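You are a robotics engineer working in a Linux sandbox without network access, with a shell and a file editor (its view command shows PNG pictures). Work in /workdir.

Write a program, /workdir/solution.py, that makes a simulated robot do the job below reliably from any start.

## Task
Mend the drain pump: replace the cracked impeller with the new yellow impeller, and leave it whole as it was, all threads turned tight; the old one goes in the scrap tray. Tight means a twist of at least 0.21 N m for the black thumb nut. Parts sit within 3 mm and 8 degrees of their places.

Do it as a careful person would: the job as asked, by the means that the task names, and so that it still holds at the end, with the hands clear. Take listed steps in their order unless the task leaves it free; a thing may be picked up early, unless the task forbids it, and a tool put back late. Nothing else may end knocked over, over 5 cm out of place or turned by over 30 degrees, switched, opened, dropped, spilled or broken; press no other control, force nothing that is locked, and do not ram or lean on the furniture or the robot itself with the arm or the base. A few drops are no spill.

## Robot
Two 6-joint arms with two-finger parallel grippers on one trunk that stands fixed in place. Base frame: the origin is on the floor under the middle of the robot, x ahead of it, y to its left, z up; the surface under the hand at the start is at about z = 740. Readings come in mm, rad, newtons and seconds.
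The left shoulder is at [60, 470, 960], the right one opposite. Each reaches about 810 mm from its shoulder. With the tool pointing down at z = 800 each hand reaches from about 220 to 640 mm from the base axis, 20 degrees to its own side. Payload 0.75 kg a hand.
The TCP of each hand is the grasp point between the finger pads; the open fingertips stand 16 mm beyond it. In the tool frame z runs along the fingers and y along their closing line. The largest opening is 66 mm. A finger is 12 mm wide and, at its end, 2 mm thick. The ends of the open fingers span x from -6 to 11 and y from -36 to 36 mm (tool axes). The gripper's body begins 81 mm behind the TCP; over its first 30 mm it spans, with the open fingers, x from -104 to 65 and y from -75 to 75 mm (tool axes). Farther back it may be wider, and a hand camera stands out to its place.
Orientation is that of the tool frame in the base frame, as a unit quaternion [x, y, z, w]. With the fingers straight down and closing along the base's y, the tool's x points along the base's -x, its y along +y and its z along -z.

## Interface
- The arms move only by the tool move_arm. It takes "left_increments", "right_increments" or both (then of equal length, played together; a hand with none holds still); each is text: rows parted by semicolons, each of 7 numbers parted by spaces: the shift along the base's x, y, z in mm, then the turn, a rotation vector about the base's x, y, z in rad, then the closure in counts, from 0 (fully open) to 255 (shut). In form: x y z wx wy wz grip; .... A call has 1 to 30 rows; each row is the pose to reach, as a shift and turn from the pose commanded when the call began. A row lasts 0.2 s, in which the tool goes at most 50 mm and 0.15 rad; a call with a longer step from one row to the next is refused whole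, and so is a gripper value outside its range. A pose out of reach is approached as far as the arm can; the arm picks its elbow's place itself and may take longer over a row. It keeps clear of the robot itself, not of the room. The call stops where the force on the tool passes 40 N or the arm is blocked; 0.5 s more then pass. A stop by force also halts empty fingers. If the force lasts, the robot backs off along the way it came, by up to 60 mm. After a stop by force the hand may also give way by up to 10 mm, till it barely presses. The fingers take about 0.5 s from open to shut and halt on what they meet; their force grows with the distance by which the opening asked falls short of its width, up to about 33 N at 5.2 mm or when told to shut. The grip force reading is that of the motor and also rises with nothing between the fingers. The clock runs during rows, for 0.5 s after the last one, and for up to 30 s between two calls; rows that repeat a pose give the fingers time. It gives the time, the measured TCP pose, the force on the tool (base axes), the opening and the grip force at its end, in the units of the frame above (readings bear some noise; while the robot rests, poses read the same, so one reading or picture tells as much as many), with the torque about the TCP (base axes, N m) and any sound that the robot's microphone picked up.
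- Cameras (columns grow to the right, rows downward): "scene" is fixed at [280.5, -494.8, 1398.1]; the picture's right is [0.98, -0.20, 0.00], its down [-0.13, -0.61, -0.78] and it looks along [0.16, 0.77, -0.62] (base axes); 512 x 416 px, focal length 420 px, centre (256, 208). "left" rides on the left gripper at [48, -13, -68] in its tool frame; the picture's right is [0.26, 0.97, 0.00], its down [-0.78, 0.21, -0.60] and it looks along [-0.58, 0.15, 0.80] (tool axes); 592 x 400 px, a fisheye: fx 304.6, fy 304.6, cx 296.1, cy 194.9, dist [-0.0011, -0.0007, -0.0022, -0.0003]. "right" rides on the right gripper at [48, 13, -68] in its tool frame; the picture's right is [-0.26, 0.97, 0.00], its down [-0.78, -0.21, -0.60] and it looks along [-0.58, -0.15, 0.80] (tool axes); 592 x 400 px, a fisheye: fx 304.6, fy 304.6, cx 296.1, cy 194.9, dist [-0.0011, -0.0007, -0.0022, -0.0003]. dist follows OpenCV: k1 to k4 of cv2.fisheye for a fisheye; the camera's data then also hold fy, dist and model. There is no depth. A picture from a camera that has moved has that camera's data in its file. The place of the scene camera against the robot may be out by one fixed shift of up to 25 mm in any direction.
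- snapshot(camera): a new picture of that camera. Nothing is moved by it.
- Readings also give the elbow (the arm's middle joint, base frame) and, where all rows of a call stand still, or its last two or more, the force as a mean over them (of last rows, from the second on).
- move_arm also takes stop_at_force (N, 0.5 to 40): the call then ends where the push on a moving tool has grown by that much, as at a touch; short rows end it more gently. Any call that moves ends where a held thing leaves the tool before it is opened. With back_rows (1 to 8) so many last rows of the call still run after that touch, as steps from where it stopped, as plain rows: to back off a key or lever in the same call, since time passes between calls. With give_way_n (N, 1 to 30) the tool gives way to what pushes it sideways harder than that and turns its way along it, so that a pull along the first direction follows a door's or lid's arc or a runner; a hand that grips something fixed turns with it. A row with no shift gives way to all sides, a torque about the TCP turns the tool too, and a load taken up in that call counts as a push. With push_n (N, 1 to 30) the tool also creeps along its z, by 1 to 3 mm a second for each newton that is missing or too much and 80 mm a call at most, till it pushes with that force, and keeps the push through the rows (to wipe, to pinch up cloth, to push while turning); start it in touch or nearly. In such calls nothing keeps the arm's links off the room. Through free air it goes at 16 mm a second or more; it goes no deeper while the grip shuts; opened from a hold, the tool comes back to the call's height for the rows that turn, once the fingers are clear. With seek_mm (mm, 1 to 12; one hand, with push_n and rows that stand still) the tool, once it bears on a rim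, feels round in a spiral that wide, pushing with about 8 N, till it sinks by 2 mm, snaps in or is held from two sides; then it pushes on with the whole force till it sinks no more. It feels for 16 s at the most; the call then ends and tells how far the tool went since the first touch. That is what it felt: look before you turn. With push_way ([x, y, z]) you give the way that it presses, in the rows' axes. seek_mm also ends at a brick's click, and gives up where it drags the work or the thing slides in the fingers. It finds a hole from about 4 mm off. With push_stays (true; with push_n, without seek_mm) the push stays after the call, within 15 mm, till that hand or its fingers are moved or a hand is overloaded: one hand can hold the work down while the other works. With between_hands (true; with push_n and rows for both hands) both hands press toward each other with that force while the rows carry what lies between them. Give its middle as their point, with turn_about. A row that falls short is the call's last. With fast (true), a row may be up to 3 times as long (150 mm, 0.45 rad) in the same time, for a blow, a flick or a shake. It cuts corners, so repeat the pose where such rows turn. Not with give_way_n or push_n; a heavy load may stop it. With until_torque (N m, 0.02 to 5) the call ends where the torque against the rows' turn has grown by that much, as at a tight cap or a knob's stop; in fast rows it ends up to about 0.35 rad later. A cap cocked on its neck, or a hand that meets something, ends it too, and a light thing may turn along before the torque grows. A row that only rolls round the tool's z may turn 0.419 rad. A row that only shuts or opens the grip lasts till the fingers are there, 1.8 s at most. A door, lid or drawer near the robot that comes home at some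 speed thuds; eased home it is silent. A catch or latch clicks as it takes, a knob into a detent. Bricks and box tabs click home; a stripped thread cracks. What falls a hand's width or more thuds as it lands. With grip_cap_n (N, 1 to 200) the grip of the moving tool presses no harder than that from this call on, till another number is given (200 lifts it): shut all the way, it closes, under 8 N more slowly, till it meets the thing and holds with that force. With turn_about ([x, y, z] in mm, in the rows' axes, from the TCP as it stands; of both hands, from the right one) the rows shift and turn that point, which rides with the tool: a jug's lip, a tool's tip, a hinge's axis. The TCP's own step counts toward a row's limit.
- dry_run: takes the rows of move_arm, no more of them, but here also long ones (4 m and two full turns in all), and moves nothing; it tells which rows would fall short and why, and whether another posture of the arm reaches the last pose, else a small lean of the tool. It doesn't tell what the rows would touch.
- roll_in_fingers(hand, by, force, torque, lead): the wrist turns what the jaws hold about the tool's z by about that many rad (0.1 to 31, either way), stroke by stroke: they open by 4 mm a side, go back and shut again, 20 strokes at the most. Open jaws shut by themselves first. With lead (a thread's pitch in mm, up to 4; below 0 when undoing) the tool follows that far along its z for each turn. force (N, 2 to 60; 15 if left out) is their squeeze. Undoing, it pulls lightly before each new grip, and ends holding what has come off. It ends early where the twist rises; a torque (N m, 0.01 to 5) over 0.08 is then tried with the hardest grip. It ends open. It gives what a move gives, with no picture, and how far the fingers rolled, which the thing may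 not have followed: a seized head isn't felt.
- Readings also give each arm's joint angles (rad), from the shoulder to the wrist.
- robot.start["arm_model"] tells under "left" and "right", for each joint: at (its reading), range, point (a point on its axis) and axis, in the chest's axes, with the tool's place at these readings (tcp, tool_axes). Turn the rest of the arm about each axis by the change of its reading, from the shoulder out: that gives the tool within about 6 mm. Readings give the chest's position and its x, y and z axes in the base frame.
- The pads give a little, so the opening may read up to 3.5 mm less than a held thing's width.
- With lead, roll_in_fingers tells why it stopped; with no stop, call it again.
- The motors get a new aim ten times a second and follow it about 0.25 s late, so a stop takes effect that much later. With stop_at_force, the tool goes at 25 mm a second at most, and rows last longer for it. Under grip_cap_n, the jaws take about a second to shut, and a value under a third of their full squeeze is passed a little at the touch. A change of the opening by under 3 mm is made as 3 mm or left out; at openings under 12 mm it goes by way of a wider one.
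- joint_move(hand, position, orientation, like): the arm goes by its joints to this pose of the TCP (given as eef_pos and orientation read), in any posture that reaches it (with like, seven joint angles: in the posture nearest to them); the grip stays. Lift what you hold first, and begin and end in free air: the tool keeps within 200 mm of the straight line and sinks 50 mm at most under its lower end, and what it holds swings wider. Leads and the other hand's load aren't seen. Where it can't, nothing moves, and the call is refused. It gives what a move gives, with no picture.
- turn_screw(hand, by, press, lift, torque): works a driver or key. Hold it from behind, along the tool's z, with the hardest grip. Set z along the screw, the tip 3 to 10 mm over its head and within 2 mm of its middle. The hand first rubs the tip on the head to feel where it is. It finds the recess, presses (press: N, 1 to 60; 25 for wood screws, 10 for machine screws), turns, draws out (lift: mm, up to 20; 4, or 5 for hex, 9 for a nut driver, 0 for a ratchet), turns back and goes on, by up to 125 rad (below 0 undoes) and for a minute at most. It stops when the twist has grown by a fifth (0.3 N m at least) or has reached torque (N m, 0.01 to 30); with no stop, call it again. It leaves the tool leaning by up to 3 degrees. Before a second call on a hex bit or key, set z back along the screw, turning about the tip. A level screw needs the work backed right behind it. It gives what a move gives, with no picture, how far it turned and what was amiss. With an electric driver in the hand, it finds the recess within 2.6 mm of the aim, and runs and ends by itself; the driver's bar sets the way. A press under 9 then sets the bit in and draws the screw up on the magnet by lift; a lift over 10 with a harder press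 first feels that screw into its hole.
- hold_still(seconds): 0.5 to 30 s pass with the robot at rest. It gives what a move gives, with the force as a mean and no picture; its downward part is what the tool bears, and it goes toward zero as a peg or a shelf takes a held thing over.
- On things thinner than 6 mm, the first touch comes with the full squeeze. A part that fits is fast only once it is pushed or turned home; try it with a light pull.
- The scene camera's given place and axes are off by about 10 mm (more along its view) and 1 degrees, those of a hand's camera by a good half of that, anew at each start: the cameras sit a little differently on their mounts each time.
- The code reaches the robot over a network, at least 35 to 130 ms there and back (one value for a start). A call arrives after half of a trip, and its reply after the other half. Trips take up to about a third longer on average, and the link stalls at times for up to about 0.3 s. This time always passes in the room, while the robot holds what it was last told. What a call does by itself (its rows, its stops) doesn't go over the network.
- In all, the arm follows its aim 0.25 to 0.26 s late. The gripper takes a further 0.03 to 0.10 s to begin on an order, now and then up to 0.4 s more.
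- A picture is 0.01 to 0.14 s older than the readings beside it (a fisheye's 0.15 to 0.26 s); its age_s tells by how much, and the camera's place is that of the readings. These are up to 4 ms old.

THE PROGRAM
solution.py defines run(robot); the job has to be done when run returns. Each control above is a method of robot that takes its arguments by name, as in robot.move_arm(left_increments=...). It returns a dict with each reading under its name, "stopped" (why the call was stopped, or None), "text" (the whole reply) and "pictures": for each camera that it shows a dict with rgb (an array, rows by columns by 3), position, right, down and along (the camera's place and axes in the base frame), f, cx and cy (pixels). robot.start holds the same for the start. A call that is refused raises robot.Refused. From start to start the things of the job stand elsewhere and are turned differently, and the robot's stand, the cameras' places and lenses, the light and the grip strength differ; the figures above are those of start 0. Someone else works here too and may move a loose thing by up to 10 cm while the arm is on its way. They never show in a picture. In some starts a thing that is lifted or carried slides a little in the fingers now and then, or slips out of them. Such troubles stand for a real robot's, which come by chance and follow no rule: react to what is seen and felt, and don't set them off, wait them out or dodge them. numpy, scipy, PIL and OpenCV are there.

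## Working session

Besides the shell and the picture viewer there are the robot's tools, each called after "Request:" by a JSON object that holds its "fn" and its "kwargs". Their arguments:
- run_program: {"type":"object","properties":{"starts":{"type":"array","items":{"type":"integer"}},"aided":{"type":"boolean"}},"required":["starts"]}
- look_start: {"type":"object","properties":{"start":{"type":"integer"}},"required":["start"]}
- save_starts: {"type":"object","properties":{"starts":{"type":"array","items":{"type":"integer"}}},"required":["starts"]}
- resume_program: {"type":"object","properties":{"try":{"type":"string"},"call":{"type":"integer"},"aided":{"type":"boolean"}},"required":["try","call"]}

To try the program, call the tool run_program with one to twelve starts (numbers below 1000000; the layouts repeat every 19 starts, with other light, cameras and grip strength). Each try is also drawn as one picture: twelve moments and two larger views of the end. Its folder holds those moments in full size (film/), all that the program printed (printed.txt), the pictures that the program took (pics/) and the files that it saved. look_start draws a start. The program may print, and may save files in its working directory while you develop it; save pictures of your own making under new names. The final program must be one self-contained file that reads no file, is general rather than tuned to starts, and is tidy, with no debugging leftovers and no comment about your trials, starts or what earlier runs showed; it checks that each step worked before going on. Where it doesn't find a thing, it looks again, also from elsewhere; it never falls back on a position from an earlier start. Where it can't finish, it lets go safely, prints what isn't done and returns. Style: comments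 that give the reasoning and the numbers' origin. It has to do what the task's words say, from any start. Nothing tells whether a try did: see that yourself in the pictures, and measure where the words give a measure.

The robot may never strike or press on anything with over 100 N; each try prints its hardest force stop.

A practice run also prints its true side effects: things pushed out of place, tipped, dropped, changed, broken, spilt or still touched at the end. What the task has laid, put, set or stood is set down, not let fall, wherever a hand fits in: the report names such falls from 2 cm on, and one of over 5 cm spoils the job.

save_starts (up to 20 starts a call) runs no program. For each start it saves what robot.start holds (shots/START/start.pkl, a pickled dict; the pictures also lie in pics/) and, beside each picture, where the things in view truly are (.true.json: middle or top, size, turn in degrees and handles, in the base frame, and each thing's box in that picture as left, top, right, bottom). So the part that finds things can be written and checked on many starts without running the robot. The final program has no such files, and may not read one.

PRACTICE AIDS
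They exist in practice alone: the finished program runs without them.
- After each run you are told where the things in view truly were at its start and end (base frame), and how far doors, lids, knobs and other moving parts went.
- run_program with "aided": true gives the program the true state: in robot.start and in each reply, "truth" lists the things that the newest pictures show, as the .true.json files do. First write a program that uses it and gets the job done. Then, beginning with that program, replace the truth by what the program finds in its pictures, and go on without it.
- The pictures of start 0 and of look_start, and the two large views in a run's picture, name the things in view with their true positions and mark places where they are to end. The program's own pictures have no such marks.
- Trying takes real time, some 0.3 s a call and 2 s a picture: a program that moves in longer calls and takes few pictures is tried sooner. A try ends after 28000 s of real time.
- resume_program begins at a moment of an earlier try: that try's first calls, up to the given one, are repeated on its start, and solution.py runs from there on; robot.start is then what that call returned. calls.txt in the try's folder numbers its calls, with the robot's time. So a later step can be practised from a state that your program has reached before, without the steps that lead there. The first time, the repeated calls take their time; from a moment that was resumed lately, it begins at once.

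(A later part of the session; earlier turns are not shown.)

Request:
{"fn": "run_program", "kwargs": {"starts": [6,20,21,22,23,24,27,30,32,33,35,37], "aided": true}}

```text
start 6: the program ran to its end; ended at 378 s after 241 calls; force stops 0; side effects: drain worn was dropped, not set down; picture: runs/030_start6/film.png
truly, at the start (base frame, mm): yellow impeller middle [405.0, 190.0, 754.0], turned -60.0 degrees; pump housing middle [556.0, 200.0, 846.0], turned -90.0 degrees; black thumb nut middle [528.0, 254.0, 856.0], turned -90.0 degrees; black thumb nut middle [528.0, 146.0, 856.0], turned -90.0 degrees; drain scrap top [594.0, -168.0, 744.0], turned -88.0 degrees; scrap tray middle [594.0, -168.0, 755.0], turned -88.0 degrees
truly, at the end (base frame, mm): yellow impeller middle [324.0, 218.0, 754.0], turned -56.0 degrees; pump housing middle [660.0, 493.0, 768.0], turned -40.0 degrees; black thumb nut middle [528.0, 383.0, 754.0], turned -76.0 degrees; black thumb nut middle [436.0, 263.0, 748.0], turned 31.0 degrees; cracked impeller middle [651.0, 277.0, 753.0], turned -115.0 degrees; drain scrap top [594.0, -168.0, 744.0], turned -88.0 degrees; pump leaflet middle [786.0, 100.0, 873.0], turned -85.0 degrees; scrap tray middle [594.0, -168.0, 755.0], turned -88.0 degrees
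the yellow impeller is no longer where it was seen

start 20: the program ran to its end; ended at 404 s after 249 calls; force stops 0; side effects: none; picture: runs/030_start20/film.png
truly, at the start (base frame, mm): yellow impeller middle [352.0, 189.0, 754.0], turned -167.0 degrees; pump housing middle [556.0, 200.0, 846.0], turned -90.0 degrees; black thumb nut middle [528.0, 254.0, 856.0], turned -90.0 degrees; black thumb nut middle [528.0, 146.0, 856.0], turned -90.0 degrees; drain scrap top [470.0, -30.0, 744.0], turned -167.0 degrees; scrap tray middle [470.0, -30.0, 755.0], turned -167.0 degrees
truly, at the end (base frame, mm): yellow impeller middle [274.0, 187.0, 754.0], turned -170.0 degrees; pump housing middle [581.0, 373.0, 768.0], turned -97.0 degrees; black thumb nut middle [517.0, 394.0, 748.0], turned 46.0 degrees; black thumb nut middle [403.0, 34.0, 748.0], turned -53.0 degrees; drain scrap top [470.0, -30.0, 744.0], turned -167.0 degrees; scrap tray middle [470.0, -30.0, 755.0], turned -167.0 degrees
the yellow impeller is no longer where it was seen

start 21: the program ran to its end; ended at 426 s after 270 calls; force stops 0; side effects: drain worn was dropped, not set down; picture: runs/030_start21/film.png
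truly, at the start (base frame, mm): yellow impeller middle [619.0, 124.0, 754.0], turned -129.0 degrees; pump housing middle [506.0, 200.0, 846.0], turned -90.0 degrees; black thumb nut middle [478.0, 254.0, 856.0], turned -90.0 degrees; black thumb nut middle [478.0, 146.0, 856.0], turned -90.0 degrees; drain scrap top [460.0, -163.0, 744.0], turned -117.0 degrees; scrap tray middle [460.0, -163.0, 755.0], turned -117.0 degrees
truly, at the end (base frame, mm):

start 22: the program ran to its end; ended at 421 s after 258 calls; force stops 0; side effects: drain worn was dropped, not set down; picture: runs/030_start22/film.png
truly, at the start (base frame, mm): yellow impeller middle [355.0, 121.0, 754.0], turned 161.0 degrees; pump housing middle [506.0, 150.0, 846.0], turned -90.0 degrees; black thumb nut middle [478.0, 204.0, 856.0], turned -90.0 degrees; black thumb nut middle [478.0, 96.0, 856.0], turned -90.0 degrees; drain scrap top [402.0, -120.0, 744.0], turned 48.0 degrees; scrap tray middle [402.0, -120.0, 755.0], turned 48.0 degrees
truly, at the end (base frame, mm): yellow impeller middle [370.0, 120.0, 753.0], turned 16.0 degrees; pump housing middle [506.0, 326.0, 773.0], turned -119.0 degrees; black thumb nut middle [459.0, 328.0, 749.0], turned 3.0 degrees; black thumb nut middle [353.0, 105.0, 751.0], turned 170.0 degrees; cracked impeller middle [628.0, 398.0, 754.0], turned -48.0 degrees; drain scrap top [402.0, -120.0, 744.0], turned 48.0 degrees; scrap tray middle [402.0, -120.0, 755.0], turned 48.0 degrees; pump leaflet middle [761.0, 166.0, 873.0], turned -80.0 degrees

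start 23: the program ran to its end; ended at 429 s after 267 calls; force stops 0; side effects: drain worn was dropped, not set down; picture: runs/030_start23/film.png
truly, at the start (base frame, mm): yellow impeller middle [367.0, 51.0, 754.0], turned 63.0 degrees; pump housing middle [506.0, 200.0, 846.0], turned -90.0 degrees; black thumb nut middle [478.0, 254.0, 856.0], turned -90.0 degrees; black thumb nut middle [478.0, 146.0, 856.0], turned -90.0 degrees; drain scrap top [428.0, -159.0, 744.0], turned -90.0 degrees; scrap tray middle [428.0, -159.0, 755.0], turned -90.0 degrees
truly, at the end (base frame, mm): yellow impeller middle [398.0, 87.0, 754.0], turned 0.0 degrees; pump housing middle [274.0, 201.0, 762.0], turned -94.0 degrees; black thumb nut middle [479.0, 304.0, 748.0], turned 17.0 degrees; cracked impeller middle [345.0, 204.0, 754.0], turned -102.0 degrees; drain scrap top [428.0, -159.0, 744.0], turned -90.0 degrees; scrap tray middle [428.0, -159.0, 755.0], turned -90.0 degrees

start 24: the program ran to its end; ended at 431 s after 271 calls; force stops 0; side effects: drain nut1 on the floor; drain worn was dropped, not set down; picture: runs/030_start24/film.png
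truly, at the start (base frame, mm): yellow impeller middle [311.0, 147.0, 754.0], turned -126.0 degrees; pump housing middle [506.0, 150.0, 846.0], turned -90.0 degrees; black thumb nut middle [478.0, 204.0, 856.0], turned -90.0 degrees; black thumb nut middle [478.0, 96.0, 856.0], turned -90.0 degrees; drain scrap top [395.0, -93.0, 744.0], turned -87.0 degrees; scrap tray middle [395.0, -93.0, 755.0], turned -87.0 degrees; pump leaflet middle [718.0, -48.0, 873.0], turned -79.0 degrees
truly, at the end (base frame, mm):

start 27: the program ran to its end; ended at 371 s after 231 calls; force stops 0; side effects: drain worn was dropped, not set down; picture: runs/030_start27/film.png
truly, at the start (base frame, mm): yellow impeller middle [292.0, 54.0, 754.0], turned 42.0 degrees; pump housing middle [506.0, 150.0, 846.0], turned -90.0 degrees; black thumb nut middle [478.0, 204.0, 856.0], turned -90.0 degrees; black thumb nut middle [478.0, 96.0, 856.0], turned -90.0 degrees; drain scrap top [494.0, -108.0, 744.0], turned -87.0 degrees; scrap tray middle [494.0, -108.0, 755.0], turned -87.0 degrees
truly, at the end (base frame, mm): yellow impeller middle [292.0, 54.0, 754.0], turned 42.0 degrees; pump housing middle [337.0, 199.0, 785.0], turned -82.0 degrees; black thumb nut middle [480.0, 279.0, 748.0], turned 46.0 degrees; black thumb nut middle [415.0, 77.0, 754.0], turned -21.0 degrees; cracked impeller middle [390.0, 100.0, 753.0], turned -75.0 degrees; drain scrap top [494.0, -108.0, 744.0], turned -87.0 degrees; scrap tray middle [494.0, -108.0, 755.0], turned -87.0 degrees; pump leaflet middle [699.0, 53.0, 873.0], turned -84.0 degrees
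the yellow impeller is no longer where it was seen

start 30: the program ran to its end; ended at 385 s after 240 calls; force stops 0; side effects: drain worn was dropped, not set down; picture: runs/030_start30/film.png
truly, at the start (base frame, mm): yellow impeller middle [406.0, 234.0, 754.0], turned -129.0 degrees; pump housing middle [556.0, 250.0, 846.0], turned -90.0 degrees; black thumb nut middle [528.0, 304.0, 856.0], turned -90.0 degrees; black thumb nut middle [528.0, 196.0, 856.0], turned -90.0 degrees; drain scrap top [445.0, 22.0, 744.0], turned -29.0 degrees; scrap tray middle [445.0, 22.0, 755.0], turned -29.0 degrees
truly, at the end (base frame, mm): yellow impeller middle [340.0, 242.0, 754.0], turned -129.0 degrees; pump housing middle [632.0, 306.0, 781.0], turned -72.0 degrees; black thumb nut middle [534.0, 331.0, 760.0], turned 34.0 degrees; black thumb nut middle [389.0, 353.0, 748.0], turned 34.0 degrees; cracked impeller middle [668.0, 156.0, 754.0], turned 23.0 degrees; drain scrap top [445.0, 22.0, 744.0], turned -29.0 degrees; scrap tray middle [445.0, 22.0, 755.0], turned -29.0 degrees; pump leaflet middle [794.0, 209.0, 873.0], turned -79.0 degrees
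the yellow impeller is no longer where it was seen

start 32: the program ran to its end; ended at 390 s after 242 calls; force stops 0; side effects: drain nut1 on the floor; drain worn was dropped, not set down; picture: runs/030_start32/film.png
truly, at the start (base frame, mm): yellow impeller middle [391.0, 279.0, 754.0], turned -39.0 degrees; pump housing middle [556.0, 250.0, 846.0], turned -90.0 degrees; black thumb nut middle [528.0, 304.0, 856.0], turned -90.0 degrees; black thumb nut middle [528.0, 196.0, 856.0], turned -90.0 degrees; drain scrap top [416.0, 13.0, 744.0], turned -159.0 degrees; scrap tray middle [416.0, 13.0, 755.0], turned -159.0 degrees
truly, at the end (base frame, mm): yellow impeller middle [321.0, 295.0, 754.0], turned -32.0 degrees; pump housing middle [544.0, 309.0, 839.0], turned -72.0 degrees; black thumb nut middle [534.0, 428.0, 748.0], turned 34.0 degrees; cracked impeller middle [650.0, 237.0, 764.0], turned -73.0 degrees; drain scrap top [416.0, 13.0, 744.0], turned -159.0 degrees; scrap tray middle [416.0, 13.0, 755.0], turned -159.0 degrees; pump leaflet middle [757.0, 238.0, 873.0], turned -90.0 degrees

start 33: the program ran to its end; ended at 432 s after 267 calls; force stops 0; side effects: drain worn was dropped, not set down; picture: runs/030_start33/film.png
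truly, at the start (base frame, mm): yellow impeller middle [379.0, 22.0, 754.0], turned 25.0 degrees; pump housing middle [506.0, 150.0, 846.0], turned -90.0 degrees; black thumb nut middle [478.0, 204.0, 856.0], turned -90.0 degrees; black thumb nut middle [478.0, 96.0, 856.0], turned -90.0 degrees; drain scrap top [548.0, -97.0, 744.0], turned -37.0 degrees; scrap tray middle [548.0, -97.0, 755.0], turned -37.0 degrees
truly, at the end (base frame, mm): yellow impeller middle [388.0, 100.0, 754.0], turned -141.0 degrees; pump housing middle [294.0, 177.0, 785.0], turned -85.0 degrees; black thumb nut middle [483.0, 335.0, 748.0], turned 45.0 degrees; black thumb nut middle [347.0, 219.0, 748.0], turned 16.0 degrees; cracked impeller middle [539.0, 314.0, 754.0], turned -175.0 degrees; drain scrap top [548.0, -97.0, 744.0], turned -37.0 degrees; scrap tray middle [548.0, -97.0, 755.0], turned -37.0 degrees; pump leaflet middle [772.0, -9.0, 873.0], turned -93.0 degrees

start 35: the program ran to its end; ended at 410 s after 253 calls; force stops 0; side effects: drain worn was dropped, not set down; picture: runs/030_start35/film.png
truly, at the start (base frame, mm): yellow impeller middle [391.0, 81.0, 754.0], turned 105.0 degrees; pump housing middle [506.0, 200.0, 846.0], turned -90.0 degrees; black thumb nut middle [478.0, 254.0, 856.0], turned -90.0 degrees; black thumb nut middle [478.0, 146.0, 856.0], turned -90.0 degrees; drain scrap top [505.0, -127.0, 744.0], turned -56.0 degrees; scrap tray middle [505.0, -127.0, 755.0], turned -56.0 degrees
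truly, at the end (base frame, mm): yellow impeller middle [386.0, 170.0, 754.0], turned 53.0 degrees; pump housing middle [226.0, 230.0, 785.0], turned -90.0 degrees; black thumb nut middle [480.0, 329.0, 748.0], turned 37.0 degrees; black thumb nut middle [334.0, 218.0, 748.0], turned 28.0 degrees; cracked impeller middle [390.0, 218.0, 753.0], turned -166.0 degrees; drain scrap top [505.0, -127.0, 744.0], turned -56.0 degrees; scrap tray middle [505.0, -127.0, 755.0], turned -56.0 degrees; pump leaflet middle [783.0, 112.0, 873.0], turned -92.0 degrees

start 37: the program ran to its end; ended at 438 s after 264 calls; force stops 0; side effects: drain worn was dropped, not set down; picture: runs/030_start37/film.png
truly, at the start (base frame, mm): yellow impeller middle [396.0, 127.0, 754.0], turned 163.0 degrees; pump housing middle [556.0, 150.0, 846.0], turned -90.0 degrees; black thumb nut middle [528.0, 204.0, 856.0], turned -90.0 degrees; black thumb nut middle [528.0, 96.0, 856.0], turned -90.0 degrees; drain scrap top [526.0, -148.0, 744.0], turned -130.0 degrees; scrap tray middle [526.0, -148.0, 755.0], turned -130.0 degrees
truly, at the end (base frame, mm): yellow impeller middle [413.0, 125.0, 754.0], turned 90.0 degrees; pump housing middle [410.0, 270.0, 768.0], turned -39.0 degrees; black thumb nut middle [540.0, 292.0, 748.0], turned 38.0 degrees; black thumb nut middle [473.0, -87.0, 754.0], turned -42.0 degrees; scrap tray middle [527.0, -148.0, 755.0], turned -130.0 degrees; pump leaflet middle [745.0, 84.0, 873.0], turned -85.0 degrees
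```

```bash
cd /workdir/runs; for d in 030_*; do grep -E '^(DROP|!|~)' $d/log.txt | sed -e "s/array(//g; s/\]), /] /g; s/  */ /g; s/\.0,/,/g; s/\.0\]/]/g; s/\. / /g; s/\.,/,/g; s/\.\]/]/g; s/DROP/${d#030_start}/; s/ thumb nut//; s/ impeller//; s/pump //; s/'[a-z ]*', //g" | cut -c1-150; done
```

```text
20 first from [-10 183 83] [([-14, 195, 8] 47, 0), ([-14, -45, 116] -90, 0)]
20 second from [-106 49 143] [([-14, 195, 8] 47, 0), ([-139, -157, 8] -53, 180)]
20 housing from [ 3 173 141] [([ 39, 182, 28] -97, 0)]
~ #228 moved cracked [460 510 757] 41.0 -> [448 513 753] 49.0 123 since 227
20 cracked from [ 20 188 83] [([-94, 323, 13] 49, 123)]
! #249 404s in pick yellow: the yellow impeller is no longer where it was seen
21 first from [-10 70 142] [([ -1, 229, 19] -37, 125), ([-11, -57, 116] -90, 0)]
21 second from [-56 -35 143] [([ -1, 229, 19] -37, 125), ([-11, -57, 116] -90, 0)]
21 housing from [-192 7 143] [([ 18, -3, 106] -90, 0)]
21 cracked from [-34 -6 134] []
21 yellow from [120 -77 110] [([131, -79, 14] -129, 0)]
22 first from [-15 164 146] [([-17, 159, 8] 28, 0), ([-14, -59, 116] -90, 0)]
~ #150 moved yellow [355 121 754] 161.0 -> [348 119 754] 144.0 0 since 149
22 second from [-91 27 151] [([-16, 159, 8] 28, 0), ([-116, -38, 11] -149, 42)]
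22 housing from [ -6 134 143] [([ 15, 171, 33] -119, 18)]
22 cracked from [ 16 182 134] [([137, 243, 14] -48, 0)]
22 yellow from [-68 -15 115] [([-122, -34, 13] 16, 123)]
23 first from [-10 103 142] [([ -7, 110, 8] 17, 0), ([ -8, -48, 116] -90, 0)]
23 second from [-162 14 77] [([ -7, 111, 8] 17, 0), ([-157, 21, 8] 14, 0)]
~ #189 moved housing [289 202 764] -102.0 -> [275 201 762] -94.0 133 since 188
23 housing from [-50 2 142] [([-211, 8, 22] -94, 133)]
~ #222 moved cracked [339 202 756] -88.0 -> [345 204 754] -102.0 0 since 221
23 cracked from [-52 -1 157] [([-141, 11, 14] -102, 0)]
23 yellow from [ -93 -112 119] [([ -88, -106, 14] 0, 0)]
24 first from [ -6 92 142] [([-16, 267, 21] -16, 157), ([-17, -54, 116] -90, 0)]
24 second from [-23 -40 148] [([-16, 267, 21] -16, 157), ([-17, -54, 116] -90, 0)]
24 housing from [ 0 127 142] [([ 11, -0, 106] -90, 0)]
24 cracked from [ 14 55 161] []
24 yellow from [-167 -0 116] [([-185, -3, 14] -126, 0)]
27 first from [-10 130 147] [([ 3, 136, 8] 46, 0), ([ 1, -47, 116] -90, 0)]
27 second from [-96 12 146] [([ 4, 136, 8] 46, 0), ([-80, -54, 14] 162, 90)]
~ #181 moved housing [211 189 787] -90.0 -> [334 211 785] -74.0 90 since 180
27 housing from [-72 38 143] [([-142, 68, 45] -74, 90)]
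~ #209 moved housing [334 211 785] -74.0 -> [337 199 785] -82.0 90 since 208
~ #210 moved cracked [390 101 758] -84.0 -> [390 100 753] -75.0 123 since 209
27 cracked from [-68 22 136] [([-85, -43, 13] -75, 123)]
! #231 371s in pick yellow: the yellow impeller is no longer where it was seen
30 first from [ -6 82 150] [([ 3, 92, 20] 34, 0), ([ -3, -43, 116] -90, 0)]
30 second from [-149 105 63] [([ 4, 93, 20] 34, 0), ([-141, 115, 8] 34, 0)]
~ #189 moved housing [633 320 782] -64.0 -> [632 306 781] -72.0 118 since 188
30 housing from [ -1 2 144] [([102, 68, 41] -72, 118)]
30 cracked from [ 17 -7 140] [([138, -82, 14] 23, 0)]
~ #237 moved yellow [406 234 754] -129.0 -> [345 241 755] -129.0 0 since 235
~ #238 moved yellow [345 241 755] -129.0 -> [340 242 754] -129.0 0 since 237
! #240 385s in pick yellow: the yellow impeller is no longer where it was seen
32 first from [ -5 177 143] [([ -3, 189, 8] 34, 0), ([ -9, -43, 116] -90, 0)]
32 second from [-70 -54 147] [([ -3, 189, 8] 34, 0), ([ 205, -447, -726] 7, 90)]
32 housing from [ -4 54 142] [([ 4, 64, 103] -100, 22)]
32 cracked from [ 15 13 145] [([114, -2, 24] -73, 47)]
~ #227 moved housing [543 302 843] -102.0 -> [544 309 839] -72.0 27 since 225
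~ #229 moved yellow [320 295 756] -19.0 -> [321 295 754] -32.0 0 since 228
32 yellow from [-38 7 117] [([-215, 58, 14] -32, 0)]
33 first from [ -5 185 73] [([ 4, 189, 8] 45, 0), ([ -1, -50, 116] -90, 0)]
33 second from [-155 64 84] [([ 5, 189, 8] 45, 0), ([-131, 73, 11] 15, 42)]
33 housing from [-54 19 146] [([-184, 32, 45] -85, 90)]
~ #222 moved cracked [539 315 756] -168.0 -> [539 314 754] -175.0 0 since 221
33 cracked from [ 16 113 171] [([ 61, 169, 14] -175, 0)]
~ #254 moved yellow [380 119 762] 121.0 -> [388 100 754] -141.0 0 since 253
33 yellow from [-23 -24 115] [([-90, -44, 14] -141, 0)]
35 first from [-10 130 146] [([ -3, 140, 8] 37, 0), ([ -5, -43, 116] -90, 0)]
35 second from [-159 17 51] [([ -3, 140, 8] 37, 0), ([-152, 28, 8] 28, 0)]
~ #168 moved housing [225 221 785] -90.0 -> [226 230 785] -90.0 90 since 167
35 housing from [-178 15 145] [([-256, 42, 45] -90, 90)]
35 cracked from [-91 7 147] [([-92, 30, 13] -166, 123)]
35 yellow from [-42 -52 116] [([-96, -16, 14] 53, 0)]
37 first from [ -5 146 147] [([ 4, 155, 8] 38, 0), ([ -8, -41, 116] -90, 0)]
37 second from [-104 35 141] [([ 4, 155, 8] 38, 0), ([ -63, -224, 14] -42, 90)]
37 housing from [-180 117 147] [([-126, 133, 28] -39, 0)]
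~ #220 moved cracked [610 262 759] -126.0 -> [609 264 754] -135.0 0 since 219
37 cracked from [ 6 58 166] [([ 73, 128, 14] -135, 0)]
37 yellow from [-125 -22 117] [([-122, -11, 14] 90, 0)]
6 first from [-10 134 147] [([ 16, 140, 14] 55, 90), ([ 1, -39, 116] -90, 0)]
6 second from [-104 62 149] [([ 16, 140, 14] 55, 90), ([-91, 78, 8] 31, 0)]
~ #187 moved housing [644 478 769] -31.0 -> [660 493 768] -40.0 0 since 186
6 housing from [ 1 51 146] [([133, 308, 28] -40, 0)]
6 cracked from [ 17 57 151] [([124, 92, 13] -115, 123)]
~ #238 moved yellow [405 190 754] -60.0 -> [349 210 754] -57.0 0 since 236
~ #239 moved yellow [349 210 754] -57.0 -> [324 218 754] -56.0 0 since 238
! #241 378s in pick yellow: the yellow impeller is no longer where it was seen
```

```bash
cd /workdir/dev; wc -l src/*.py *.py *.sh; cat src/10_math.py src/20_solids.py src/30_models.py
```

```text
    86 src/10_math.py
    96 src/20_solids.py
    84 src/30_models.py
   254 src/40_vision.py
   337 src/50_arm.py
   211 src/60_world.py
   234 src/70_handling.py
   266 src/80_job.py
     8 src/90_run.py
    43 ba.py
    35 ba0.py
    50 ba2.py
    40 base0.py
    21 chain.py
     9 crop.py
    31 e1.py
    12 e10.py
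    18 e11.py
     3 e12.py
    11 e13.py
    30 e14.py
    25 e2.py
    36 e3.py
    18 e4.py
    57 e5.py
    48 e6.py
    68 e7.py
    22 e8.py
     6 e9.py
    41 fing0.py
    41 fing1.py
    50 fing2.py
    25 fr1.py
    21 geo.py
    66 h2.py
    74 harness.py
    10 imp1.py
    24 kin1.py
    25 kin2.py
    28 lib1.py
    11 mont.py
    16 off.py
    63 pump1.py
    11 pump2.py
    16 pump3.py
     8 t1.py
    15 t2.py
    21 t3.py
    16 t4.py
    19 t5.py
    17 t6.py
    11 t7.py
    12 t8.py
   212 vis.py
     3 ctx.sh
     2 last.sh
     5 mk.sh
     3 why.sh
  3025 total
import copy
from collections import namedtuple

import cv2
import numpy as np
from scipy.spatial import ConvexHull
from scipy.spatial.transform import Rotation

# ----------------------------------------------------------------------------- poses
# Poses are 4 x 4 matrices; lengths are in mm, angles in rad.

DOWN = np.diag([-1.0, 1.0, -1.0])      # fingers straight down, closing along y
UP = np.array([0.0, 0.0, 1.0])


def turn(v):
    """Rotation matrix of a rotation vector."""
    return cv2.Rodrigues(np.array(v, float))[0]


def rotvec(R):
    return Rotation.from_matrix(R[:3, :3]).as_rotvec()


def pose(p=(0, 0, 0), R=None):
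    T = np.eye(4)
    T[:3, 3] = p
    if R is not None:
        T[:3, :3] = R
    return T


def upright(p, yaw=0.0):
    return pose(p, turn(yaw * UP))


def yaw_of(T):
    return np.arctan2(T[1, 0], T[0, 0])


def tilt_of(T):
    """Angle between a frame's z and the vertical, whichever way up it is."""
    return np.arccos(min(1.0, abs(T[2, 2])))


def inv(T):
    return pose(-T[:3, :3].T @ T[:3, 3], T[:3, :3].T)


def apply(T, points):
    return np.asarray(points, float) @ T[:3, :3].T + T[:3, 3]


def nudge(x):
    """Pose of a shift and a rotation vector."""
    return pose(x[:3], turn(x[3:]))


def gap(A, B):
    """Shift and turn, in base axes, that take pose B to pose A."""
    return np.r_[A[:3, 3] - B[:3, 3], rotvec(A[:3, :3] @ B[:3, :3].T)]


def offset(T, x):
    """Pose T shifted and turned about its own origin, in base axes; undoes gap."""
    return pose(T[:3, 3] + x[:3], turn(x[3:]) @ T[:3, :3])


def raised(T, dz):
    return pose(dz * UP) @ T


def unit(v):
    return v / (np.linalg.norm(v, axis=-1, keepdims=True) + 1e-12)


def wrap(angle, period=2 * np.pi):
    return (angle + period / 2) % period - period / 2


def squared_up(M):
    """Nearest rotation to axes that were given with few digits."""
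    U, _, V = np.linalg.svd(M)
    return U @ V


# ----------------------------------------------------------------------------- shapes

# Colours as (brightness, red - blue, green - magenta), typical of the cameras' pictures.
# Only their differences are used, so exposure and colour cast matter little.
CHANNELS = np.array([[1 / 3, 1 / 3, 1 / 3], [1, 0, -1], [-0.5, 1, -0.5]], np.float32)
PAINT = {'bench': (135, -40, 3), 'wood': (160, 100, 15), 'black': (50, 2, 0), 'white': (200, 5, 1),
         'orange': (125, 150, -30), 'brass': (85, 90, 0), 'steel': (150, 8, 0), 'hole': (35, 15, 0),
         'yellow': (165, 150, 45), 'red': (100, 140, -65), 'finger': (42, 2, 0), 'bore': (110, 8, 0),
         'brown': (110, 70, 5), 'seal': (95, 110, -35)}


class Solid:
    """A convex body of one colour. Only the outline of a traced solid is used for measuring."""

    def __init__(self, points, paint, traced=True):
        self.points, self.paint, self.traced = np.array(points, float), paint, traced
        hull = ConvexHull(self.points)
        _, first, face = np.unique(np.round(hull.equations, 5) + 0.0, axis=0, return_index=True, return_inverse=True)
        face = face.ravel()
        self.planes = hull.equations[first]
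        self.middle = self.points.mean(0)
        self.radius = np.linalg.norm(self.points - self.middle, axis=1).max()
        # Each edge: its two corners and the two faces that meet there.
        self.edges = np.array([(*np.delete(hull.simplices[a], k), face[a], face[b])
                               for a, around in enumerate(hull.neighbors) for k, b in enumerate(around)
                               if face[a] < face[b]])

    def moved(self, T):
        solid = copy.copy(self)
        solid.points, solid.middle, solid.planes = apply(T, self.points), apply(T, self.middle), self.planes @ inv(T)
        return solid


def moved(solids, T):
    return [s.moved(T) for s in solids]


def ring(x, y, r, n=24):
    """Corners of a polygon that stands in for a circle of radius r."""
    a = np.arange(n) * 2 * np.pi / n
    r *= 1 + (np.pi / n) ** 2 / 3
    return np.column_stack([x + r * np.cos(a), y + r * np.sin(a)])


def prism(corners, z0, z1, paint, traced=True):
    return Solid([(x, y, z) for z in (z0, z1) for x, y in corners], paint, traced)


def box(x0, x1, y0, y1, z0, z1, paint, traced=True):
    return prism([(x0, y0), (x1, y0), (x1, y1), (x0, y1)], z0, z1, paint, traced)


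def lathed(x, y, profile, paint, traced=True):
    """A body of revolution from its radii and heights."""
    n = 32 if profile[0][0] > 18 else 24 if profile[0][0] > 10 else 16
    return Solid([(*p, z) for r, z in profile for p in ring(x, y, r, n)], paint, traced)


def cylinder(x, y, r, z0, z1, paint, traced=True):
    return lathed(x, y, [(r, z0), (r, z1)], paint, traced)


def cast(solids, rays):
    """Depth and number of the first solid that each ray from the origin meets (-1: none)."""
    depth, which = np.full(len(rays), np.inf), np.full(len(rays), -1)
    for k, solid in enumerate(solids):
        near = np.flatnonzero(solid.middle @ solid.middle - np.maximum(rays @ solid.middle, 0) ** 2 < solid.radius ** 2)
        if not len(near):
            continue
        slope = rays[near] @ solid.planes[:, :3].T
        entering = slope < -1e-9
        t = -solid.planes[:, 3] / np.where(entering, slope, np.maximum(slope, 1e-9))
        enter, leave = np.where(entering, t, 0).max(1), np.where(entering, np.inf, t).min(1)
        hit = (enter < leave) & (enter < depth[near])
        depth[near[hit]], which[near[hit]] = enter[hit], k
    return depth, which


def clearance(these, those, enough):
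    """The least gap between two sets of solids, judged by their faces, up to enough; below zero they may overlap."""
    def beyond(a, b):
        return (b.points @ a.planes[:, :3].T + a.planes[:, 3]).min(0).max()

    least = enough
    for a in these:
        for b in those:
            if np.linalg.norm(a.middle - b.middle) - a.radius - b.radius < least:
                least = min(least, max(beyond(a, b), beyond(b, a)))
    return least


def paints(solids):
    """Colours by solid number; number -1 gives the bench."""
    return np.array([PAINT[s.paint] for s in solids] + [PAINT['bench']], float)


# ----------------------------------------------------------------------------- the things
BENCH_Z = 740.0
STUDS = [(-12.0, 54.0), (-12.0, -54.0)]
FLANGE_Z, IMPELLER_Z, NUT_Z = 78.0, 82.0, 108.0
SHAFT_TOP, STUD_TOP = 97.5, 122.0

PUMP = [
    box(-60, 60, -85, 85, 0, 11.3, 'wood'),
    *[cylinder(x, y, 4.1, 12.3, 12.8, 'steel') for x in (-48, 48) for y in (-73, 73)],
    box(-44, -15, -23, 23, 25, 58, 'orange', False),
    box(-20, 30, -26, 26, 20, 60, 'black', False),
    cylinder(0, 0, 17, 55, 74, 'black', False),
    *[box(-28, 42, s * 27, s * 44, 10, 55, 'wood', False) for s in (-1, 1)],
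    prism([(x, s * y) for x, y in ((-32.8, 20.1), (-22.5, 60.9), (-18.1, 63.8), (-2.1, 63.6), (32.5, 20.1))
           for s in (-1, 1)], 72.7, FLANGE_Z, 'black'),
    *[cylinder(x, y, 2.8, FLANGE_Z, STUD_TOP, 'steel', False) for x, y in STUDS],
    cylinder(0, 0, 28.45, FLANGE_Z, 78.85, 'seal'),
    lathed(0, 0, [(24.3, FLANGE_Z), (24.3, 80.45), (23.3, 81.45)], 'black'),
    cylinder(0, 0, 2.8, 81, SHAFT_TOP, 'black', False),
]

HOUSING = [
    cylinder(0, 0, 29, 0, 30.4, 'white'),
    cylinder(0, 0, 15.1, 25, 56.3, 'white'),
    cylinder(0, 0, 12, 55, 56.32, 'bore', False),
    Solid([(x, y, z) for x in (20, 61.6) for y, z in ring(0, 14.4, 9.5, 16)], 'white'),
    *[cylinder(x, y, 8.5, 0, 30, 'white') for x, y in STUDS],
    *[prism([(x * t + d * 1.8, y * t + d * np.sign(y) * 0.4) for t in (0.4, 0.95) for d in (-1, 1)], 0, 30.1, 'white')
      for x, y in STUDS],
]

NUT = [
    cylinder(0, 0, 7.5, 0, 7.2, 'brass', False),
    cylinder(0, 0, 13.4, 7.1, 17, 'black'),
    cylinder(0, 0, 4.76, 16, 17.02, 'brass'),
    cylinder(0, 0, 2.6, 16, 17.04, 'hole', False),
]

TRAY_FLOOR = 4.0
TRAY = [
    box(-60, 60, -50, 50, 0, TRAY_FLOOR, 'red', False),
    *[box(s * 62, s * 65, -47, 47, 0, 30, 'red') for s in (-1, 1)],
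    *[box(-57, 57, s * 52, s * 55, 0, 30, 'red') for s in (-1, 1)],
    *[prism(np.array([(65, 47), (62.7, 52.7), (57, 55), (57, 50), (60, 47)]) * [a, b], 0, 30, 'red')
      for a in (-1, 1) for b in (-1, 1)],
]


def leaflet(y0, y1):
    """The leaflet's sheet, leaning back from its foot on the y axis."""
    return [Solid([(0.6 * z + d, y, z) for z in (0, 290) for d in (0, 3) for y in (y0, y1)], 'white')]


def impeller(paint):
    return [cylinder(0, 0, 20.35, 0, 2.6, paint), lathed(0, 0, [(7.3, 1), (7.3, 25), (5.3, 28.6)], paint),
            box(-19.9, 19.9, -1.37, 1.37, 1, 13.4, paint), box(-1.37, 1.37, -19.9, 19.9, 1, 13.4, paint)]


def finger(side):
    """One finger in tool axes with the jaws shut: the wedge, the bulge behind it and the root."""
    wedge = [(8.28, 0.2, 16.05), (-1.38, -0.08, 15.52), (8.28, 1.68, 16.05), (-1.38, 1.68, 15.02),
             (19.87, 6.0, -39.83), (19.45, 26.26, -39.83), (-21.78, 5.65, -40.27), (-18.78, 26.26, -40.24)]
    bulge = [(x, y - slope * (z + 52), z) for y, slope in ((7.2, 0.107), (26.5, 0.3)) for x, z in ring(20.3, -50.4, 8.5, 16)]
    root = [(x, y, z) for x in (-23, 19) for y, z in ((6, -40), (21, -40), (8, -60), (27, -60), (9, -75), (27, -75))]
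    return [Solid(np.array(points) * [1, side, 1], 'finger', points is wedge) for points in (wedge, bulge, root)]


FINGERS = {side: finger(side) for side in (-1, 1)}


def fingers(opening):
    return [s for side in (-1, 1) for s in moved(FINGERS[side], pose([0, side * opening / 2, 0]))]




# The gripper's body within the bounds that the robot's description gives: the rail, the box on its bracket, the camera.
GRIPPER = [prism([(x, s * y) for x, y in ((-30, 75), (30, 75), (65, 30)) for s in (-1, 1)], -160, -81, 'finger'),
           box(-104, -30, -28, 28, -160, -81, 'finger'), box(33, 63, -27, 27, -81, -55, 'finger')]
PAD = np.array([0, 0, 11.0])            # where the pads bear, in tool axes

# How a part is held: the pads' height over its base, the opening on the way in, and the width read in the grip.
Hold = namedtuple('Hold', 'height opening width')
NUT_HOLD, HOUSING_HOLD, IMPELLER_HOLD = Hold(11, 42, 26.4), Hold(41, 48, 29), Hold(20.5, 34, 13.6)
```

```bash
cd /workdir/dev; cat src/40_vision.py
```

```text
# ----------------------------------------------------------------------------- measuring in pictures

class Picture:
    def __init__(self, data):
        self.f = np.array([data['f'], data.get('fy', data['f'])])
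        self.centre = np.array([data['cx'], data['cy']])
        self.dist = data.get('dist')
        self.given = pose(data['position'], squared_up(np.column_stack([data['right'], data['down'], data['along']])))
        self.colours = data['rgb'].astype(np.float32) @ CHANNELS.T
        self.size = np.array(self.colours.shape[1::-1])
        # The blue bench fills much of every picture: its brightness stands for the exposure.
        y = self.colours[..., 0]
        bench = (self.colours[..., 1] < -0.04 * y) & (y > 70) & (y < 225)
        self.bench = np.median(self.colours[bench], axis=0) if bench.sum() > 500 else np.array(PAINT['bench'])

    def bend(self, angle):
        k, a2 = self.dist, angle * angle
        return 1 + a2 * (k[0] + a2 * (k[1] + a2 * (k[2] + a2 * k[3])))

    def project(self, P):
        """Pixels of points given in the camera's frame."""
        if self.dist is None:
            return self.centre + self.f * P[..., :2] / np.maximum(P[..., 2:], 1.0)
        r = np.hypot(P[..., 0], P[..., 1]) + 1e-12
        angle = np.minimum(np.arctan2(r, P[..., 2]), 1.6)       # the lens formula holds no farther out
        return self.centre + self.f * P[..., :2] * (angle * self.bend(angle) / r)[..., None]

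    def rays(self, uv):
        xy = (np.asarray(uv, float) - self.centre) / self.f
        if self.dist is None:
            return unit(np.concatenate([xy, np.ones_like(xy[..., :1])], -1))
        d = np.linalg.norm(xy, axis=-1, keepdims=True) + 1e-12
        angle = d / self.bend(d / self.bend(d))
        return np.concatenate([xy / d * np.sin(angle), np.cos(angle)], -1)

    def inside(self, uv, margin):
        ok = ((uv > margin) & (uv < self.size - 1 - margin)).all(-1)
        if self.dist is not None:                               # a fisheye's corners are black
            ok &= np.linalg.norm(uv - self.centre, axis=-1) < 305 - margin
        return ok

    def covered(self, solids):
        """Mask of the pixels that these solids hide or that show nothing, with 4 px to spare."""
        grid = np.stack(np.meshgrid(np.arange(2, self.size[0], 4), np.arange(2, self.size[1], 4)), -1)
        flat = grid.reshape(-1, 2)
        mask = (cast(solids, self.rays(flat))[1] >= 0) | ~self.inside(flat, 0)
        mask = cv2.dilate(mask.reshape(grid.shape[:2]).astype(np.uint8), np.ones((3, 3), np.uint8))
        return cv2.resize(mask, self.size.tolist(), interpolation=cv2.INTER_NEAREST) > 0

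    def painted(self, paint):
        """Mask of the pixels that are nearer to this paint than to any other of the scene's main ones."""
        def hue(c, level):
            y = c[..., :1]
            return np.concatenate([c[..., 1:] * [1, 2] / (y + 25), 0.4 * np.log((y + 10) / (level + 10))], -1)

        names = ['bench', 'black', 'white', 'yellow', 'red', 'wood', 'orange']
        marks = hue(np.array([PAINT[name] for name in names]), PAINT['bench'][0])
        marks[0] = hue(self.bench, self.bench[0])
        seen = hue(cv2.GaussianBlur(self.colours, (0, 0), 1), self.bench[0])
        return (seen @ marks.T - (marks ** 2).sum(1) / 2).argmax(-1) == names.index(paint)


def sample(image, uv):
    out = cv2.remap(image, uv.astype(np.float32), None, cv2.INTER_LINEAR, borderMode=cv2.BORDER_REPLICATE)
    return out.reshape(uv.shape[:-1] + (-1,))


def tones(colours, level):
    """Warmth and lightness against the bench's brightness, each clipped so that shading counts little."""
    y = colours[..., 0]
    return np.stack([np.clip((colours[..., 1] / (y + 25) - 0.1) / 0.3, -1, 1),
                     np.clip(np.log((y + 10) / (level + 10)) / 0.7, -1, 0.6)], -1).astype(np.float32)


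class View:
    """A body in one picture. place(x) gives its pose in the camera's frame for the unknowns x.

    The other solids, given in the camera's frame, may hide it or lie behind it; what the
    blind ones cover is not looked at.
    """

    def __init__(self, picture, body, place, others=(), blind=()):
        self.picture, self.body, self.place = picture, body, place
        self.others, self.blind = list(others), list(blind)

    def outline(self, x):
        """Every 4 px along the body's visible outline: point, pixel, outward normal and step in colour."""
        pic, T = self.picture, self.place(x)
        body, rows = moved(self.body, T), [np.zeros((0, 10))]
        for k, solid in enumerate(body):
            front = solid.planes[:, 3] > 0
            edges = solid.edges[front[solid.edges[:, 2]] != front[solid.edges[:, 3]]]
            if not solid.traced or not len(edges):
                continue
            a, b = solid.points[edges[:, 0]], solid.points[edges[:, 1]]
            length = np.linalg.norm(pic.project(a) - pic.project(b), axis=1).clip(1e-6, 800)
            ends = np.cumsum(length)
            at = np.arange(2, ends[-1], 4)
            i = np.searchsorted(ends, at)
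            t = ((ends[i] - at) / length[i])[:, None]
            out = unit(np.cross(a[i], b[i]))
            out *= -np.sign(out @ solid.middle)[:, None]
            rows.append(np.column_stack([a[i] * t + b[i] * (1 - t), unit(b[i] - a[i]), out, np.full(len(i), k)]))
        rows = np.vstack(rows)
        P, along, out, own = rows[:, :3], rows[:, 3:6], rows[:, 6:9], rows[:, 9]
        uv = pic.project(P)
        normal = unit(pic.project(P + 0.1 * along) - uv)[:, ::-1] * [1, -1]
        normal *= np.sign(((pic.project(P + 0.1 * out) - uv) * normal).sum(1))[:, None]
        # An edge is of use where nothing hides it and each side keeps its colour for 2 px.
        solids = body + self.others + self.blind
        depth, which = cast(solids, pic.rays(np.vstack([uv + d * normal for d in (-2, -0.7, 0.7, 2.5)])))
        depth, which = depth.reshape(4, -1), which.reshape(4, -1)
        colour = paints(solids)[which]
        step = colour[1] - colour[2]
        ok = (which[1] == own) & (colour[0] == colour[1]).all(1) & (colour[2] == colour[3]).all(1)
        ok &= (np.linalg.norm(step, axis=1) > 35) & (depth[2] > np.linalg.norm(P, axis=1) - 3) & pic.inside(uv, 5)
        return apply(inv(T), P[ok]), uv[ok], normal[ok], step[ok]

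    def edges(self, x, reach):
        """The outline's points with the pixels where the picture has that step, and how clear it is (0 to 1)."""
        P, uv, normal, step = self.outline(x)
        if not len(P):
            return P, uv, normal, np.zeros(0)
        s = np.arange(-reach - 1, reach + 1.01, 0.5)
        line, along = uv[:, None] + s[:, None] * normal[:, None], normal[:, None, ::-1] * [1, -1]
        profile = sum(sample(self.picture.colours, line + d * along) for d in (-1, 0, 1)) / 3
        weight = step * [0.5, 1, 1]                             # shadows change brightness more than hue
        value = np.einsum('nsc,nc->ns', profile, weight / (weight * step).sum(1, keepdims=True))
        drop, s = value[:, :-4] - value[:, 4:], s[2:-2]
        peak = (drop[:, 1:-1] >= drop[:, :-2]) & (drop[:, 1:-1] > drop[:, 2:])
        i = np.where(peak, drop[:, 1:-1] * (1 - 0.5 * (s[1:-1] / reach) ** 2), -1).argmax(1) + 1
        n = np.arange(len(i))
        a, b, c = drop[n, i - 1], drop[n, i], drop[n, i + 1]
        found = peak[n, i - 1] & (b > 0.1)
        shift = np.where(found, s[i] + 0.25 * (a - c) / np.minimum(a - 2 * b + c, -1e-6), 0)
        return P, uv + shift[:, None] * normal, normal, np.where(found, np.minimum(b / 0.3, 1), 0)

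    def patch(self, x, count=700, rim=12):
        """Points on the body and on a rim around it, with the tones expected there."""
        pic, T = self.picture, self.place(x)
        body = moved(self.body, T)
        uv = pic.project(np.vstack([s.points for s in body]))
        rim = min(rim, 0.2 * np.ptp(uv, axis=0).max())
        low, high = np.maximum(uv.min(0) - rim, 0), np.minimum(uv.max(0) + rim, pic.size)
        if (high - low).min() < 6:
            return None
        d = np.sqrt(np.prod(high - low) / count)
        grid = np.stack(np.meshgrid(np.arange(low[0], high[0], d), np.arange(low[1], high[1], d)), -1)
        rays, solids = pic.rays(grid.reshape(-1, 2)), body + self.others
        depth, which = cast(solids, rays)
        own = (which >= 0) & (which < len(body))
        if own.sum() < 10:
            return None
        kernel = np.ones((2 * int(np.ceil(rim / d)) + 1,) * 2, np.uint8)
        keep = cv2.dilate(own.reshape(grid.shape[:2]).astype(np.uint8), kernel).ravel() > 0
        P = rays * np.where(own, depth, np.median(depth[own]))[:, None]
        return apply(inv(T), P[keep]), tones(paints(solids)[which[keep]], PAINT['bench'][0])

    def search(self, x, root, rounds=7, count=200):
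        """Coarse match of coloured areas by the cross-entropy method; root is a square root of x's covariance."""
        pic = self.picture
        seen = np.dstack([tones(pic.colours, pic.bench[0]), pic.covered(self.blind).astype(np.float32)])
        # However many unknowns there are, a pose has six directions: search along those only.
        T = self.place(x)
        effect = np.column_stack([gap(self.place(x + d / 100), T) * [1, 1, 1, 50, 50, 50] for d in root.T])
        basis = root @ np.linalg.svd(effect, full_matrices=False)[2].T
        rng, mean, cov = np.random.default_rng(0), np.zeros(basis.shape[1]), np.eye(basis.shape[1])
        for k in range(rounds):
            if k % 2 == 0:
                patch = self.patch(x + basis @ mean)
                if patch is None:
                    return x, np.inf
            z = rng.multivariate_normal(mean, cov, count * (3 if k == 0 else 1))
            z[0] = mean
            uv = pic.project(np.stack([apply(self.place(x + basis @ v), patch[0]) for v in z]))
            got = sample(cv2.GaussianBlur(seen, (0, 0), max(1.0, 4 - k)), uv)
            unseen = np.maximum(got[..., 2], ~pic.inside(uv, 0))
            miss = np.minimum(((got[..., :2] - patch[1]) ** 2).sum(-1), 2)
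            cost = ((1 - unseen) * miss + 0.7 * unseen).mean(1) + 0.002 * (z ** 2).sum(1)
            best = z[np.argsort(cost)[:16]]
            mean = best[:5].mean(0)
            cov = (best - mean).T @ (best - mean) / len(best) + 0.1 * cov
        return x + basis @ mean, cost.min()


class Fit:
    """Moves the unknowns from start till the views' outlines lie on the pictures' edges.

    mean and root give what was known before. The result is x with its covariance, the
    number of outline points that matched within a pixel, and their share of all.
    """

    def __init__(self, views, start, mean, root, reaches):
        z, eye = np.linalg.solve(root, start - mean), np.eye(len(mean))
        for reach in reaches:
            found = [(view, *view.edges(mean + root @ z, reach)) for view in views]

            def misses(z):
                return np.concatenate([((view.picture.project(apply(view.place(mean + root @ z), P)) - uv) * n).sum(1)
                                       for view, P, uv, n, _ in found])

            clear, miss = np.concatenate([f[-1] for f in found]), misses(z)
            J = np.column_stack([(misses(z + d / 1000) - miss) * 1000 for d in eye])
            step = 0 * z
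            for scale in reach / np.array([2, 3, 4, 5]):        # outliers count less and less
                w = clear / (1 + ((miss + J @ step) / max(scale, 0.5)) ** 2) / max(1.0, reach / 2) ** 2
                information = J.T @ (J * w[:, None]) + eye
                step = -np.linalg.solve(information, J.T @ (w * miss) + z)
            z = z + step
        # Close up, the shapes' own error of some 0.3 mm shows, as at the lobes of a nut.
        blur = np.concatenate([0.3 * view.picture.f[0] / np.linalg.norm(apply(view.place(mean + root @ z), P), axis=1)
                               for view, P, *_ in found])
        matched = (clear > 0) & (np.abs(miss + J @ step) < np.hypot(1, blur))
        self.x, self.cov = mean + root @ z, root @ np.linalg.inv(information) @ root.T
        self.count, self.share = matched.sum(), matched.sum() / max(1, len(matched))
        self.surprise = np.linalg.norm(z)


class Belief:
    """One Gaussian over named groups of unknowns, so that a picture of one thing corrects the others too."""

    def __init__(self):
        self.mean, self.cov, self.slots = np.zeros(0), np.zeros((0, 0)), {}

    def __getitem__(self, name):
        return self.mean[self.slots[name]]

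    def forget(self, name, sigma, keep=0.0):
        """Lets a group fall back toward zero with this spread; keep is the part that stays."""
        if name not in self.slots:
            self.slots[name] = len(self.mean) + np.arange(len(sigma))
            self.mean, self.cov = np.pad(self.mean, (0, len(sigma))), np.pad(self.cov, (0, len(sigma)))
        i = self.slots[name]
        self.mean[i] *= keep
        self.cov[i] *= keep
        self.cov[:, i] *= keep
        self.cov[i, i] += (1 - keep ** 2) * np.square(sigma)

    def loosen(self, name, sigma):
        self.cov[self.slots[name], self.slots[name]] += np.square(sigma)

    def part(self, names):
        """Numbers, mean and square root of the covariance of these groups."""
        i = np.concatenate([self.slots[name] for name in names])
        return i, self.mean[i], np.linalg.cholesky(self.cov[np.ix_(i, i)])

    def absorb(self, i, fit):
        before = self.cov[np.ix_(i, i)]
        gain = np.linalg.solve(before, self.cov[i]).T
        self.mean += gain @ (fit.x - self.mean[i])
        self.cov += gain @ (fit.cov - before) @ gain.T
        self.cov = (self.cov + self.cov.T) / 2
```

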